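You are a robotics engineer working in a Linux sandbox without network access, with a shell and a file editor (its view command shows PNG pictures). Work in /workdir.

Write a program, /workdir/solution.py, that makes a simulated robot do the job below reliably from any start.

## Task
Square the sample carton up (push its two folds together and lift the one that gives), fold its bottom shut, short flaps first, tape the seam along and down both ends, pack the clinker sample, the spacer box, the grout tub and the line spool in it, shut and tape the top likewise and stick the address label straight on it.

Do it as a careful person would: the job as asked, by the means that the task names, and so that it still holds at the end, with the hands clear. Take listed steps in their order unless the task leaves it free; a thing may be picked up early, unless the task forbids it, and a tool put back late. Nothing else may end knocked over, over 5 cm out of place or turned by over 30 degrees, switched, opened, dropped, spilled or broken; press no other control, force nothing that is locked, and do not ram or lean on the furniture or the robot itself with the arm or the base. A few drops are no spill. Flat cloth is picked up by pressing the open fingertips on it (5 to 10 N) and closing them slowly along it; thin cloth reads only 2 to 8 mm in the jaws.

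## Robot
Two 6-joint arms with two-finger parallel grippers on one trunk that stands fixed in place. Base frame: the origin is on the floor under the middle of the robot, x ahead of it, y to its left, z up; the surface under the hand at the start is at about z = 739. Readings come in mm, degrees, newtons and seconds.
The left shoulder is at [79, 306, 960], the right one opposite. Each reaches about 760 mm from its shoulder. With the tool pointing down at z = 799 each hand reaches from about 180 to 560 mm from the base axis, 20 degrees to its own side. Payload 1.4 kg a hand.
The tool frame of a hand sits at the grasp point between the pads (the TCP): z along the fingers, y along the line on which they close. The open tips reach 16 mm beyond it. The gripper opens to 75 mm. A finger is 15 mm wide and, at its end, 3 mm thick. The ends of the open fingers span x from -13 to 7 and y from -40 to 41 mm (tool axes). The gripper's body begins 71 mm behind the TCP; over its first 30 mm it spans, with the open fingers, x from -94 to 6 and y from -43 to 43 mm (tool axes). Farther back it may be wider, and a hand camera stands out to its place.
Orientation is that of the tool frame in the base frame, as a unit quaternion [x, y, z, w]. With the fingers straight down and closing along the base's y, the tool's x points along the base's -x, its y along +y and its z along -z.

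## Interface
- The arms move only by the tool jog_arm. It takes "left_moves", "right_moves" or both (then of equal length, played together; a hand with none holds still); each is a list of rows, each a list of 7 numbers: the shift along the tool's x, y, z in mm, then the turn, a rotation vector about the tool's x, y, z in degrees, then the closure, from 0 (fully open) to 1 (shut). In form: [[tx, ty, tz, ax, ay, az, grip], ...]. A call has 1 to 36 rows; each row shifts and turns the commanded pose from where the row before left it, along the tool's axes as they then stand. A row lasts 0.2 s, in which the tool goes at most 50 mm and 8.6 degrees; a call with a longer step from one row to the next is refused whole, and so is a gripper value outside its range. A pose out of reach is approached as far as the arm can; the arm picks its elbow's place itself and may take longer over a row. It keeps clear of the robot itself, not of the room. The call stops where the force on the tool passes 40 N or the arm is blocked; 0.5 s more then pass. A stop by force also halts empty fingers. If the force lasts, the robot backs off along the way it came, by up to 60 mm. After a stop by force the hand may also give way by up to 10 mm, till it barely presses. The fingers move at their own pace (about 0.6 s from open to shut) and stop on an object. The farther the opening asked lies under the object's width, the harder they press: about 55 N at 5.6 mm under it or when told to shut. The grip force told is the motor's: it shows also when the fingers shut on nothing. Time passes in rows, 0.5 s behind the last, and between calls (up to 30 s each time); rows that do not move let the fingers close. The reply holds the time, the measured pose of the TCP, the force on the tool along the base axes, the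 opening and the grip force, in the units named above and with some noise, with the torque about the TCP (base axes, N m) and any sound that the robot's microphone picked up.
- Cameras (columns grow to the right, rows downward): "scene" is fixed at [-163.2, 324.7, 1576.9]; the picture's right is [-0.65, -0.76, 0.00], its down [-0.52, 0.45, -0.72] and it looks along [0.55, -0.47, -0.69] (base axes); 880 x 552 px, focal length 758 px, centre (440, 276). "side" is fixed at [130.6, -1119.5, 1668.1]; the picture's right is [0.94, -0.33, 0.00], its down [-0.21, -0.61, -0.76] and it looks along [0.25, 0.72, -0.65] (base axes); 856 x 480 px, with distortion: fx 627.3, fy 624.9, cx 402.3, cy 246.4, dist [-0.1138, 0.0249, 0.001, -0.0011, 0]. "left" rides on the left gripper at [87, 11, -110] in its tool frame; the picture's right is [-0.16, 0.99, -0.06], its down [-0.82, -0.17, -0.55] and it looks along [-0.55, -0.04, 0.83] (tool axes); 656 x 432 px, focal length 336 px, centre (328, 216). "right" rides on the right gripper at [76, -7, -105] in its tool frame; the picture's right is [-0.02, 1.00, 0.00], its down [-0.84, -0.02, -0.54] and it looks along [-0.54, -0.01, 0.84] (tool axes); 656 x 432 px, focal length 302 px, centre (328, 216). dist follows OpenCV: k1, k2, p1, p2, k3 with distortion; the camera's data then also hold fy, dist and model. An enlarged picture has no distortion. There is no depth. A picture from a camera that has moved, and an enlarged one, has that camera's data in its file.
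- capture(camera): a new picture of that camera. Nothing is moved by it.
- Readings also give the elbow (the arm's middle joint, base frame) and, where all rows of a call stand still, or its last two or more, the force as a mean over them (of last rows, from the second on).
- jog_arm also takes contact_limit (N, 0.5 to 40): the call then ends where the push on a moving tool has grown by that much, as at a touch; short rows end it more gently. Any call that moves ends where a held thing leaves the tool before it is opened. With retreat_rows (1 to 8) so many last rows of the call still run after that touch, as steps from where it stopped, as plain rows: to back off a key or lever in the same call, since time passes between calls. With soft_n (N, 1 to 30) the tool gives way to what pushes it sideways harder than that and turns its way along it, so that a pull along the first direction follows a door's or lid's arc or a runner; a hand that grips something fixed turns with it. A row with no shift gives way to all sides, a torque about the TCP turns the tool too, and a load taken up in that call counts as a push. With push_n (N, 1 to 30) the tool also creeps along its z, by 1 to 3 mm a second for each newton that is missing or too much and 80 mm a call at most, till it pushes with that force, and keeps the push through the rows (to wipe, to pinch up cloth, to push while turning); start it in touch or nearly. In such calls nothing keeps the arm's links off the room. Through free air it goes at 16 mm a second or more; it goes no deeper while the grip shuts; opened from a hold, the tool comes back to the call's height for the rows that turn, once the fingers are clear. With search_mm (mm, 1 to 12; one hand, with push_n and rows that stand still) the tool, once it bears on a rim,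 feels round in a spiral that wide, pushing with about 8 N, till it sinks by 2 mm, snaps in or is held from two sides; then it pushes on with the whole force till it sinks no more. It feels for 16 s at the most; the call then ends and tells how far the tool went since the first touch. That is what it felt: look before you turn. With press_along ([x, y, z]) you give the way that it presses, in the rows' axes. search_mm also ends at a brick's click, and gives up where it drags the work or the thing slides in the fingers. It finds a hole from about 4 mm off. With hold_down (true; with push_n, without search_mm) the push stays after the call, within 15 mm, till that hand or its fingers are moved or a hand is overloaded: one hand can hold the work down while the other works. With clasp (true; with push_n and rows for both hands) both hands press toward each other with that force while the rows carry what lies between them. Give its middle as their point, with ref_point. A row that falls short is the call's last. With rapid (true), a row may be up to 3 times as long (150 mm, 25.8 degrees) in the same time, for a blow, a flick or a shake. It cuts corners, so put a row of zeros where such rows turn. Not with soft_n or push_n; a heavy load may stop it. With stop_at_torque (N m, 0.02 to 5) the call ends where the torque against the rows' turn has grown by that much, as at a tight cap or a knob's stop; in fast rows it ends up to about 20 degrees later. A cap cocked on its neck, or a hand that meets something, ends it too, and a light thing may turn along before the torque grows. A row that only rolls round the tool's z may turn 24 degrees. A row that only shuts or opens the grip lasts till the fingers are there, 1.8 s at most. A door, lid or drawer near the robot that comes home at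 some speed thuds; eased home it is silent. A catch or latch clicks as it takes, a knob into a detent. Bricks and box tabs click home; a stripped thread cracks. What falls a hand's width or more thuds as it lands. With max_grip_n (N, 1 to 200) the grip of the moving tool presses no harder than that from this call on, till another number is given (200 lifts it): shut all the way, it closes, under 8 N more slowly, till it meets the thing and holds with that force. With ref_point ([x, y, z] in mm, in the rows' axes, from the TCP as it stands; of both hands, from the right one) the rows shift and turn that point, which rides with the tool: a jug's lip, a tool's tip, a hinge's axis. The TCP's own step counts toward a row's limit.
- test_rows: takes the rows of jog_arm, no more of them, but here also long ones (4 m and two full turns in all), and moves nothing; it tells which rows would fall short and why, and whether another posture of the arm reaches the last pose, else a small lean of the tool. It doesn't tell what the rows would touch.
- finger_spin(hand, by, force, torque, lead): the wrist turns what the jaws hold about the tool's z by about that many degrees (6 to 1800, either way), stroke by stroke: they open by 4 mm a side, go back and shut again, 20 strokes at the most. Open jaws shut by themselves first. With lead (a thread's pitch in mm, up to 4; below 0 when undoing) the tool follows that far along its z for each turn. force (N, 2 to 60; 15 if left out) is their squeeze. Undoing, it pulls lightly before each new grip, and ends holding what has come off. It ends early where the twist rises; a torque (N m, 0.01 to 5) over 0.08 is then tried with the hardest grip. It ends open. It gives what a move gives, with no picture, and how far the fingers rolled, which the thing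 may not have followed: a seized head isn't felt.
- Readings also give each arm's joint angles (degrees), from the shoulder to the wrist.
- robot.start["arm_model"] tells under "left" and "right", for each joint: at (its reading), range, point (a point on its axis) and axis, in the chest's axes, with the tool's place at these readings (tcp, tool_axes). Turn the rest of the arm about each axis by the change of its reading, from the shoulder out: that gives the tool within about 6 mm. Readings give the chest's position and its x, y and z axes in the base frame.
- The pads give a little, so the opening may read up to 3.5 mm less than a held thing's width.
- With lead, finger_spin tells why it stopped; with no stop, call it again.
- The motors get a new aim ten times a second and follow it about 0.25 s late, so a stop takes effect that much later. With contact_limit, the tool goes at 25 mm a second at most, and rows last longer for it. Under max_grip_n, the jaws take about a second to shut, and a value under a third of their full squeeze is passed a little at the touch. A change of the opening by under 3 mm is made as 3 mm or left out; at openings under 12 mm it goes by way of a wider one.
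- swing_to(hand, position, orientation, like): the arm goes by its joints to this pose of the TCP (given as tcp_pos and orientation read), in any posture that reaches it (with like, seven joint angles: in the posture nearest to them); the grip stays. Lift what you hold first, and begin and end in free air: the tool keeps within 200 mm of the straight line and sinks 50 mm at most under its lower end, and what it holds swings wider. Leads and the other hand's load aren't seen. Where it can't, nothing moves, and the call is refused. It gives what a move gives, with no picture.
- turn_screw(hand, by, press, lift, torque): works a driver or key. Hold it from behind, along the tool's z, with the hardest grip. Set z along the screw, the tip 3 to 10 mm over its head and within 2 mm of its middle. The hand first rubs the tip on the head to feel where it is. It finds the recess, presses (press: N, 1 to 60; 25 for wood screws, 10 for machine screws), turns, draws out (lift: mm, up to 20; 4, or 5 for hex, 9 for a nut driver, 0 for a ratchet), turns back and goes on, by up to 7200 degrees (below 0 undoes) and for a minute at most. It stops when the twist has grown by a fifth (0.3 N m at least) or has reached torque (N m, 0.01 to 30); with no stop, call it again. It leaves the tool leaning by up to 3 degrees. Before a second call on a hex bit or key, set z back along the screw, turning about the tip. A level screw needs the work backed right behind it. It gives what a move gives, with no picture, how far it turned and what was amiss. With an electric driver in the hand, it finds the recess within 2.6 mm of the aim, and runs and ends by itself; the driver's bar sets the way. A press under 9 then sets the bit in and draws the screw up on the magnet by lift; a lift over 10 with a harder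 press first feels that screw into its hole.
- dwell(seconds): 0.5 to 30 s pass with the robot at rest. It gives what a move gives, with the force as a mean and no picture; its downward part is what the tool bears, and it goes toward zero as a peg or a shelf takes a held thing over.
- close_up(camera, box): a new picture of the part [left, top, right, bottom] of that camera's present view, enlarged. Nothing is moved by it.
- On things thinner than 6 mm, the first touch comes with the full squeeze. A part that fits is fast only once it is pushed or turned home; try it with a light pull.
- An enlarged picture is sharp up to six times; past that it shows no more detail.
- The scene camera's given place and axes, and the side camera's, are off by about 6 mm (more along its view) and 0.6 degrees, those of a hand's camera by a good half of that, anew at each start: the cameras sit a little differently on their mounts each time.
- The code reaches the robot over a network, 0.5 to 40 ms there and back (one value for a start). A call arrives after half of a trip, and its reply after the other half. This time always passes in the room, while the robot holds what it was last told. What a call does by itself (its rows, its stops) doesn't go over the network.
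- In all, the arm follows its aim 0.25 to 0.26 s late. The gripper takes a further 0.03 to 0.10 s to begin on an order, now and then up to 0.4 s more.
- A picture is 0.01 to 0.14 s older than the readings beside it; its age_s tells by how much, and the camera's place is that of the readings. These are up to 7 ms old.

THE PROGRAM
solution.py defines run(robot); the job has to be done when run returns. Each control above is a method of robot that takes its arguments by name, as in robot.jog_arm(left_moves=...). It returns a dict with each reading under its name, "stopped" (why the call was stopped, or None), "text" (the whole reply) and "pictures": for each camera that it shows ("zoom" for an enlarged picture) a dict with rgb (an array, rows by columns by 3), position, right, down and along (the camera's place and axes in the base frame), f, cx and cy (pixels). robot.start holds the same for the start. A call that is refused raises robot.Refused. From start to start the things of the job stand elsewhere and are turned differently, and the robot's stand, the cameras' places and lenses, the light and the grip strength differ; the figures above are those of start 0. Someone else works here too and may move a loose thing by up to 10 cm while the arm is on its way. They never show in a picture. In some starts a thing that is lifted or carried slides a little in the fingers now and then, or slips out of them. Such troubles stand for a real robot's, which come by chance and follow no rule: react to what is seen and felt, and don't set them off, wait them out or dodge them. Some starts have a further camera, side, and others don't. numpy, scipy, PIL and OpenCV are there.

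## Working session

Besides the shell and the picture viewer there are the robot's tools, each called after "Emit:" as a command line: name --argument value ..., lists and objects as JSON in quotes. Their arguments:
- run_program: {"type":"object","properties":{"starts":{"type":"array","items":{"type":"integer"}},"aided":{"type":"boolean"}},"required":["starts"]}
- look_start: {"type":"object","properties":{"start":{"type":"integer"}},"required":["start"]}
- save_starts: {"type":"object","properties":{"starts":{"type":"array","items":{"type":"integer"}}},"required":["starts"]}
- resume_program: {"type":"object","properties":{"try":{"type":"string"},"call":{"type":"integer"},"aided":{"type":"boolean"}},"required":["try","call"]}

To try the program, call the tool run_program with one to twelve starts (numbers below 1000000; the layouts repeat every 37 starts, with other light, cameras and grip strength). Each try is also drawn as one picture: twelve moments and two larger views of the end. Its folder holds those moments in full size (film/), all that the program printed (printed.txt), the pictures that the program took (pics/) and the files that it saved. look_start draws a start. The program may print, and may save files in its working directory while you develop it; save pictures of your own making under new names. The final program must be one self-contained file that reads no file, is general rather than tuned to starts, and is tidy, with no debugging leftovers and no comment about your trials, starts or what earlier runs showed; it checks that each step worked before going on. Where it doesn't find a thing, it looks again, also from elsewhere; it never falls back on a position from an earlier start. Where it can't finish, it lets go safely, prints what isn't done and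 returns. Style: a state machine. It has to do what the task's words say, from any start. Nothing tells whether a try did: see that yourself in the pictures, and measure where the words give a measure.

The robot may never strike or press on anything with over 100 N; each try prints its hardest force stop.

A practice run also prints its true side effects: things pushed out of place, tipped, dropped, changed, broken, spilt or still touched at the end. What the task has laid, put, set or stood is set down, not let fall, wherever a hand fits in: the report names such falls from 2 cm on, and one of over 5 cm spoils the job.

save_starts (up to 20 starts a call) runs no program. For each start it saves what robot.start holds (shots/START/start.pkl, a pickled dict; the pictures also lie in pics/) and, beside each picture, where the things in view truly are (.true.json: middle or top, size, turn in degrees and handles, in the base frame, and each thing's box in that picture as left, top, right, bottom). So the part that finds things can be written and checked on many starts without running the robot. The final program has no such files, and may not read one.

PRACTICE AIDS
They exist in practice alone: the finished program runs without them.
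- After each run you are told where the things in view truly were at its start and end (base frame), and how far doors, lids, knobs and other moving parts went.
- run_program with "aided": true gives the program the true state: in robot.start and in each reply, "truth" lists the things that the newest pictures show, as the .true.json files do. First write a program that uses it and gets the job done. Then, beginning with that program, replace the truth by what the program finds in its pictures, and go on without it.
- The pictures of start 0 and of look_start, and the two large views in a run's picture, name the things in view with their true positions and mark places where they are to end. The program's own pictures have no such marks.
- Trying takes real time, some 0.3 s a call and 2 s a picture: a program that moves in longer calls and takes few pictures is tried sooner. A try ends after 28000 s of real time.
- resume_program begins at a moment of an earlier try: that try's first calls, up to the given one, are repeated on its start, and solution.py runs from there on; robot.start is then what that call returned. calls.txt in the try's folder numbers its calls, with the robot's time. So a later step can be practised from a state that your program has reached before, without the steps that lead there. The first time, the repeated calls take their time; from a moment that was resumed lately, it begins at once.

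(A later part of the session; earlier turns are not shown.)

View /workdir/runs/082_start13/m.jpg

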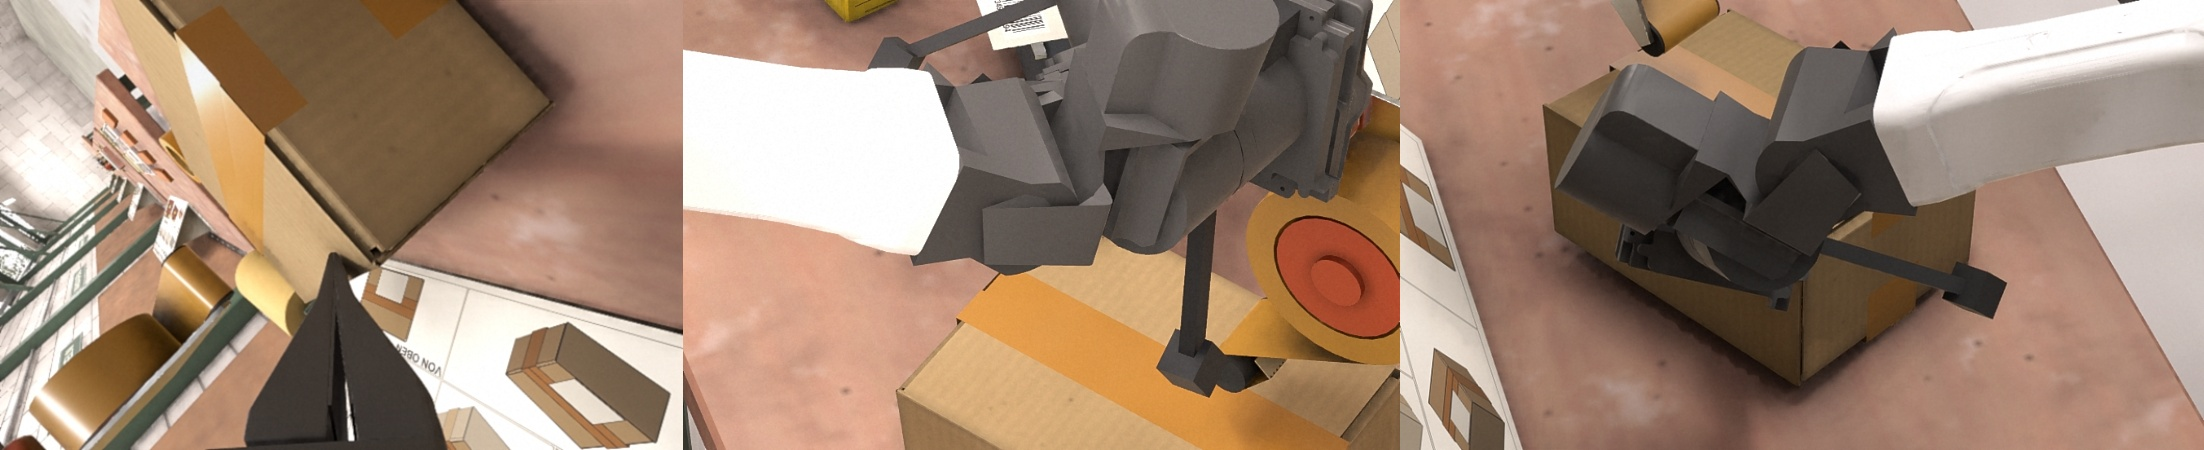

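```bash
cd /workdir
cat src/j_squaring.py; sed -n '/^def scan/,/^def [a-r]/p;/^def fit/,$p' src/f_find.py; cat tools/dry.py tools/dry_extra.py
```

```text
# ---------------------------------------------------------------- squaring the carton up

OPENING = ((0, 2), (6, 2.8), (12, 3.7), (17, 4.5), (21, 6), (18, 9), (14, 14), (11, 22), (10, 32), (9, 44))  # newtons, degrees
PUSHES = ((1.5, 1), (4, 1.2), (0, 1.3), (6, 1.4))  # how much higher and harder each attempt pushes
RISING = ((8, 57), (8, 70), (10, 82), (14, 92))


def foremost(way, axes):
    """From the middle of the shut fingers' end to its corner or edge that faces the other hand."""
    return np.clip(100 * way * axes[0], (-10, -3, 0), (10, 3, 0))


@functools.lru_cache(maxsize=None)
def pokes(way):
    """Tool axes in which nothing but that corner or edge meets a fold, the plainest first."""
    flanks = np.array([(x, y, -12) for x in (-23, 10) for y in (-5, 5)])
    options = [pointing(way * swing, way * lean, roll) @ rot(tilt * Y)
               for swing in (0, 25) for tilt in (0, -12, 12, -24, 24, -36, -48)
               for lean in ((35, 48, 22, 62) if way > 0 else (16,)) for roll in (-90, 90)]
    return [axes for axes in options if (way * (flanks - foremost(way, axes)) @ axes[0]).max() < -0.4]


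def fingertip(hand, frame, point, axes, force=(0, 0, 0)):
    """That corner or edge on a point, or as low over it as the bench allows; all is given in a frame."""
    spot = foremost(hand.way, axes)
    lowest = axes[2] @ spot + np.abs(axes[2]) @ (10, 3, 0) - 0.7
    return touching(hand, apply(frame, np.maximum(point, (-math.inf, -math.inf, lowest))), frame[:3, :3] @ axes,
                    frame[:3, :3] @ force, TIP + spot)


def fold_stop(hand, folds, axes, harder=1):
    """The left hand's legs in squaring: its tips stand against the left fold, at x = -110 of a frame."""
    def at(force=0, corner=2, x=0, up=0):
        push, on_bench = force * cos(0.88 * corner), not up and axes[2] @ foremost(1, axes) > 1
        return fingertip(hand, folds, (x - 110, 0, up + 3), axes, (push, 0, -(3 + push / 5) * on_bench))

    return {"reach": [at(up=80), at(up=12), fingertip(hand, folds, (-110, 0, 0), axes, -3 * Z)],
            "aim": [at()],
            "open": [at(harder * force, corner) for force, corner in OPENING],
            "undo": [at(8, 22), at(8), at(), at(x=-8, up=8), at(x=-20, up=80)],
            "rise": [at(*stage) for stage in RISING],
            "leave": [at(x=-8, up=8), at(x=-20, up=80)]}


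def fold_push(hand, folds, axes, harder=1):
    """The right hand's legs in squaring: its tips press into the crease of the right fold and lead it up and over."""
    def at(force=0, corner=2, x=0, up=0):
        slope = min(0.88 * corner, 84)
        point = (x + 110 + 160 * cos(corner), 0, up + 3 + 160 * sin(corner))
        return fingertip(hand, folds, point, axes, -force * vec(cos(slope), 0, sin(slope)))

    return {"reach": [at(x=14, up=70), at(x=14, up=8), fingertip(hand, folds, (284, 0, 0), axes, -3 * Z)],
            "aim": [at(x=14)],
            "open": [at(harder * force, corner, -2) for force, corner in OPENING],
            "undo": [at(8, 22), at(8), at(), at(x=14, up=8), at(x=14, up=70)],
            "rise": [at(*stage) for stage in RISING],
            "over": [at(12, 100), at(8, 110), at(5, 122), at(4, 136)],
            "leave": [at(2, 122), at(1, 108), at(0, 94), at(0, 90, 0, 40)]}


def dragging(hand, start, goal, spot, pitch):
    """A hand's legs in drawing the flat carton over the bench with the fingertips pressed on a spot of it."""
    def at(share, up=0, force=(0, 0, 0)):
        point = apply(blend(placed(*start), placed(*goal), share), (*spot, 10 + up))
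        return touching(hand, point, pointing(hand.bearing(point), pitch), force, TIP + 10 * X)

    way = (at(1).tool - at(0).tool)[:3, 3]
    pull = 3 * way / max(norm(way), 25) - 7 * Z
    return {"reach": [at(0, 60), at(0), at(0, 0, -7 * Z)], "draw": [at(share, 0, pull) for share in (0, 0.5, 1)],
            "leave": [at(1, 0, -4 * Z), at(1), at(1, 60)]}


class Squaring:
    """A plan for opening the flat carton at a place: each hand's axes, the room that they have and the space that all takes."""

    def __init__(self, rig, place, loose):
        self.rig, self.loose = rig, loose
        self.place, self.folds = place, placed(*place[:2], place[2] - 90) @ pose(-5 * X)
        self.ways, self.axes = {rig.left: fold_stop, rig.right: fold_push}, {}
        fixed = rig.obstacles("backdrop", CARTON, GUN, *LOADS)
        self.space = np.vstack([outline(self.carton(corner).blocks(), 30) for corner in (2, 135)])
        self.margin = block_clearance(self.space, rig.obstacles("bench", "backdrop", CARTON, GUN, *LOADS))
        for hand in rig.hands:
            if self.margin > 0:
                options = sorted(pokes(hand.way), key=lambda axes: -min(10, self.room_at_fold(hand, axes, fixed + loose)))
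                self.axes[hand], margin = best_of(options, functools.partial(self.room, hand, fixed), 7)
                self.margin = min(self.margin, margin)
                self.space = np.vstack([self.space, hand.sweep(whole(self.legs(hand)), 0)])

    def allows_drawing(self, start):
        """Whether the carton can be drawn here and may end a little off; the space grows to cover that."""
        nearby = [Squaring(self.rig, self.place + vec(*miss), self.loose) for miss in ((8, 8, -2), (8, -8, 2))]
        way = [outline(flat_carton(*place), 30) for place in np.linspace(start, self.place, 5)[1:]]
        self.space = np.vstack([self.space, *way, *(plan.space for plan in nearby)])
        room = min(block_clearance(np.vstack(way), self.rig.things[FEEDER]), *(plan.margin for plan in nearby))
        return room > 2 and bool(self.drawing(start, GUN, *LOADS))

    def drawing(self, start, *but):
        """Each hand's legs in drawing the carton here; one hand alone can shift it but not turn it."""
        blocks, (left, right) = self.rig.obstacles("backdrop", CARTON, *but), self.rig.hands
        teams = [{left: (80, 30), right: (-150, -210)}, {right: (-80, -110, -50)}]
        for team in teams[:1 + (abs(self.place[2] - start[2]) < 4)]:
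            best = {hand: best_of((dragging(hand, start, self.place, (x, y), pitch)
                                   for pitch in (15, 30) for x in (0, -45, -105) for y in ys),
                                  lambda legs: hand.margin(whole(legs), blocks, 0), 8) for hand, ys in team.items()}
            if all(margin > 2 for _, margin in best.values()):
                return {hand: legs for hand, (legs, _) in best.items()}
        return {}

    def carton(self, corner):
        return Carton(*self.folds[:2, 3], self.place[2], True, False, corner)

    def legs(self, hand, offset=(0, 0, 0), harder=1):
        return self.ways[hand](hand, self.folds @ pose(offset), self.axes[hand], harder)

    def room_at_fold(self, hand, axes, blocks):
        return hand.margin([fingertip(hand, self.folds, (87 - 203 * hand.way, 0, 6), axes)], blocks, 0)

    def room(self, hand, blocks, axes):
        margin = self.room_at_fold(hand, axes, blocks)
        if margin < 0:
            return margin
        legs = self.ways[hand](hand, self.folds, axes)
        body = hand.sweep(legs["rise"][-1:], 0)
        return min(hand.margin(whole(legs), blocks, 0), block_clearance(body[body[:, 3] > 8], self.carton(90).blocks()) + 7)
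def scan(shape, sizes, yaws, views, allowed):
    """The likeliest places (x, y, yaw) of a shape, by the outline and the colours of its top."""
    blocks = shape(0, 0, 0, *sizes)
    tops = [np.abs(block.frame[2, :3]) @ block.half + block.frame[2, 3] for block in blocks]
    blocks = [block for block, top in zip(blocks, tops) if top > max(tops) - 14]
    grid, picture = from_above(views, max(tops) - 2)
    along_x, along_y = np.gradient(cv2.GaussianBlur(contrasts(picture), (0, 0), 0.8), axis=(0, 1))
    edges = ((along_x + 1j * along_y) ** 2).sum(2) / ((along_x ** 2 + along_y ** 2).sum(2) + 0.025 ** 2)
    edges = [cv2.GaussianBlur(np.float32(part), (0, 0), 1.5) for part in (edges.real, edges.imag)]
    outline, directions, patches = [], [], []
    for block in blocks:
        marks, along = edge_marks(block, 3)
        up = marks @ block.frame[2, :3] > 0.95
        outline.append(apply(block.frame, marks[up] * block.half))
        directions.append(along[up] @ block.frame[:2, :3].T @ (1, 1j))
        if block.colour:
            patches.append((apply(block.frame, 0.83 * marks[up] * block.half), likeness(picture, block.colour)))

    def gathered(field, points, weights, yaw):
        cells = np.rint(points @ rot(yaw * Z)[:2].T / 2).astype(int)
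        reach = np.abs(cells).max()
        kernel = np.zeros((2 * reach + 1, 2 * reach + 1), np.float32)
        np.add.at(kernel, tuple((cells + reach).T), weights / len(points))
        return cv2.filter2D(np.float32(field), -1, kernel, borderType=cv2.BORDER_CONSTANT)

    scores = []
    for yaw in yaws:
        across = -(np.concatenate(directions) * complex(cos(yaw), sin(yaw))) ** 2
        score = sum(gathered(part, np.vstack(outline), weights, yaw) for part, weights in zip(edges, (across.real, across.imag)))
        for points, field in patches:
            score *= 0.05 + gathered(field, points, 1.0, yaw)
        scores.append(score)
    best, places = np.max(scores, axis=0) * allowed(grid), []
    least = 0.6 * best.max()
    while len(places) < 3 and best.max() > least:
        cell = np.unravel_index(best.argmax(), best.shape)
        places.append((*grid[cell][:2], yaws[np.argmax([score[cell] for score in scores])]))
        best[np.linalg.norm(grid - grid[cell], axis=2) < 25] = 0
    return places


def in_sight(view, points, blocks):
def fit(shape, guess, spread, views, others=()):
    """The parameters near a guess at which a shape's edges lie best on the views' edges, and how well (0 to 1)."""
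    random = np.random.default_rng(0)
    guess, spread = np.asarray(guess, float), np.asarray(spread, float)
    free = np.diag(spread)[spread > 0]
    marks = [edge_marks(block, 16) for block in shape(*guess)]

    def points_at(x):
        return np.vstack([apply(block.frame, mark[0] * block.half) for block, mark in zip(shape(*(guess + x @ free)), marks)])

    x, scatter, quality = np.zeros(len(free)), np.eye(len(free)), 0.0
    for _ in range(3):
        blocks, points = shape(*(guess + x @ free)), points_at(x)
        directions = np.vstack([mark[1] @ block.frame[:3, :3].T for block, mark in zip(blocks, marks)])
        moved = np.array([points + directions] + [points_at(x + 0.01 * e) for e in np.eye(len(x))])
        parts = []
        for view in views:
            pixels = view.project(points)
            shifts = view.project(moved) - pixels
            seen = in_sight(view, points, [*blocks, *others]) & (np.linalg.norm(shifts[0], axis=1) * view.scale(points) > 0.3)
            if seen.any():
                step = np.maximum(1, 0.8 / view.scale(points[seen]))[:, None]
                along = unit(shifts[0, seen])
                across = along[:, ::-1] * (1, -1)
                parts.append(((view, pixels[seen], along * step, across * step), (shifts[1:, seen] * across / step).sum(2) / 0.01))
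        if not parts:
            break
        slopes = np.hstack([part[1] for part in parts])
        reach = int(np.clip(2.5 * np.linalg.norm(scatter @ slopes, axis=0).max(), 14, 60))
        profiles = np.vstack([edge_profiles(*part[0], reach) for part in parts])
        middles = np.arange(len(profiles)) * profiles.shape[1] + reach
        shift, scatter = np.zeros(len(x)), np.vstack([scatter, 0.15 * np.eye(len(x))])
        for _ in range(7):
            width = 2 * int(np.clip(0.35 * np.linalg.norm(scatter @ slopes, axis=0).mean(), 1, 6)) + 1
            soft = ndimage.uniform_filter1d(ndimage.maximum_filter1d(profiles, width), width)
            soft[:, [0, -1]] = 0
            trials = shift + random.normal(size=(400, len(scatter))) @ scatter
            offsets = np.clip(np.rint(trials @ slopes), -reach, reach).astype(int)
            hits = soft.ravel()[middles + offsets].sum(1)
            best = trials[np.argsort(((x + trials) ** 2).sum(1) - hits)[:30]]
            shift, quality = best.mean(0), hits.max() / (len(profiles) + 5)
            scatter = 1.2 * (best - shift) / math.sqrt(len(best))
        x += shift
    return guess + x @ free, quality
# kinematic dry run of the job on layouts: dry.py [-v] [layouts]
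import sys,os; os.environ['OMP_NUM_THREADS']='1'; sys.path[:0]=['/workdir/tools','/workdir']
from mock import *
import pickle, time, traceback
from multiprocessing import Pool
LAY=pickle.load(open('/workdir/tmp/lay.pkl','rb')); V='-v' in sys.argv; OUT=[]
S.print=lambda *a:OUT.append(' '.join(map(str,a))) if V else None
def survey(self):
    self.edge=S.placed(*LAY[K]['edge']); self.note_bench(); return []
def find(self,name,views,*a):
    if name not in self.places:
        p=LAY[K][name]
        if name=='crayon pack' and p[1]<LAY[K]['label feeder'][1]+120: return False
        if len(p)==5: p=p*[1,1,0,1,1]
        self.note(name,p)
    return True
S.Scene.survey=survey; S.Scene.find=find; S.Scene.track=lambda self,*a,**k:True; S.Porter.true_grip=lambda s,t:t.grip
S.Rig.see=lambda *a:None; S.Rig.close_ups=lambda *a:[]
_grip=S.Hand.grip; _take=S.Porter.take; HELD={}
def take(self,t):
    name,hand=t[:2]
    HELD[hand.side]=S.handling(name,self.scene.places[name]).width; OUT.append(hand.side[0].upper()+':'+name.split()[-1][:3]); _take(self,t)
S.Porter.take=take
_t=S.Hand.take
def t(self,r):
    _t(self,r)
    if getattr(self,'jaws',9)<1: self.width=HELD.get(self.side,3); HELD[self.side+'x']=1
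    elif HELD.pop(self.side+'x',0): HELD.pop(self.side,0)
S.Hand.take=t
_ch=S.choose
def choose(options,score,purpose,enough=15.,least=-3.):
    b,top=S.best_of(options,score,enough)
    if top<min(enough,5): OUT.append('[%s %d]'%(purpose,top))
    if top<least: raise S.Trouble('no room')
    return b
S.choose=choose
_ap=S.Porter.approach
def ap(self,name,pl):
    t=_ap(self,name,pl)
    if t.margin<8: OUT.append('[%d]'%t.margin)
    return t
S.Porter.approach=ap
exec(open('/workdir/tools/dry_extra.py').read())
def one(k):
    global K; K=k; OUT.clear(); HELD.clear(); r=Rb(k); t0=time.time()
    try: S.run(r)
    except S.Trouble as e: OUT.append('FAIL '+'>'.join(f.name for f in traceback.extract_tb(e.__traceback__) if f.name not in('one','run','_','<lambda>','choose','ap'))+': '+str(e))
    return f"{k} n{r._n} {time.time()-t0:.0f}s W{S.WORK_PLACES.index(S.JOB.work_place)} "+('\n' if V else ' ').join(OUT)
if __name__=='__main__':
    ks=[int(a) for a in sys.argv[1:] if a!='-v'] or range(37)
    for o in (Pool(2).imap(one,ks) if len(ks)>1 else map(one,ks)): print(o)
_mg=S.Hand.margin; SEEN=[]
def mg(self,targets,blocks=None,width=None):
    m=_mg(self,targets,blocks,width); SEEN.append((m,self,list(targets),blocks,width)); return m
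S.Hand.margin=mg
def why(m,h,T,blocks,width):
    worst=(999,)
    for i,t in enumerate(T):
        q,s=h.chain.solve(S.as_aim(t).tool); r=h.chain.range; d=np.minimum(q-r[:,0],r[:,1]-q)
        worst=min(worst,(3*s-300*(s<0),i,'j%d'%d.argmin() if d.min()<=s+1e-6 else 'far'))
        b=h.chain.balls(q,h.shape(width)); names={id(x):n[-6:] for n,B in h.rig.things.items() for x in B}
        part=lambda k:'cam' if k<4 else 'motor' if k<7 else 'palm' if k<16 else 'fing' if k<len(b)-14-len(h.load) else 'load' if k<len(b)-14 else 'wrist' if k<len(b)-11 else 'arm'
        for x,off,bb in [(x,0,b) for x in (h.rig.obstacles() if blocks is None else blocks)]+[(x,15,b[:-3]) for x in S.trunk(h.chain.base)]:
            c=x.distance(bb[:,:3])-bb[:,3]-off; worst=min(worst,(c.min(),i,part(c.argmin())+'-'+('trunk' if off else names.get(id(x),'?'))))
    return '%s#%d/%d:%s'%(h.side[0],worst[1],len(T),worst[2])
def choose(options,score,purpose,enough=15.,least=-3.):
    b,top=S.best_of(options,score,enough)
    if top<min(enough,5) and not(purpose[:6]=='square' and top>=least):
        SEEN.clear(); score(b)
        w=min(SEEN,key=lambda s:s[0]) if SEEN else None
        OUT.append('[%s %d %s]'%(purpose[:14],top,why(*w) if w and w[0]<top+7 else 'other'))
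    if top<least: raise S.Trouble('no room')
    return b
S.choose=choose

_ps=S.Job.plan_squaring
def ps(self):
    p=_ps(self); f=lambda A:'%d/%d/%d'%(round(S.wrap(S.heading(A[:,1]),180)),round(np.degrees(np.arcsin(abs(A[2,1])))),round(S.atan2(A[2,0],-A[2,2])))
    t='sq %s %s'%tuple(map(f,p.axes.values())) if p.place is self.scene.carton.place else S.I(p.place-self.scene.carton.place)
    if t not in OUT: OUT.append(t)
    return p
S.Job.plan_squaring=ps

import draw as DR, cv2
_fp=S.Porter.free_places
def fp(self,name,places,keep):
    cv2.imwrite('/workdir/tmp/k%d.png'%K,DR.draw(self.rig.things,self.scene.edge,'%d %s'%(K,name),keep[keep[:,2]-keep[:,3]<45])); return _fp(self,name,places,keep)
S.Porter.free_places=fp
```

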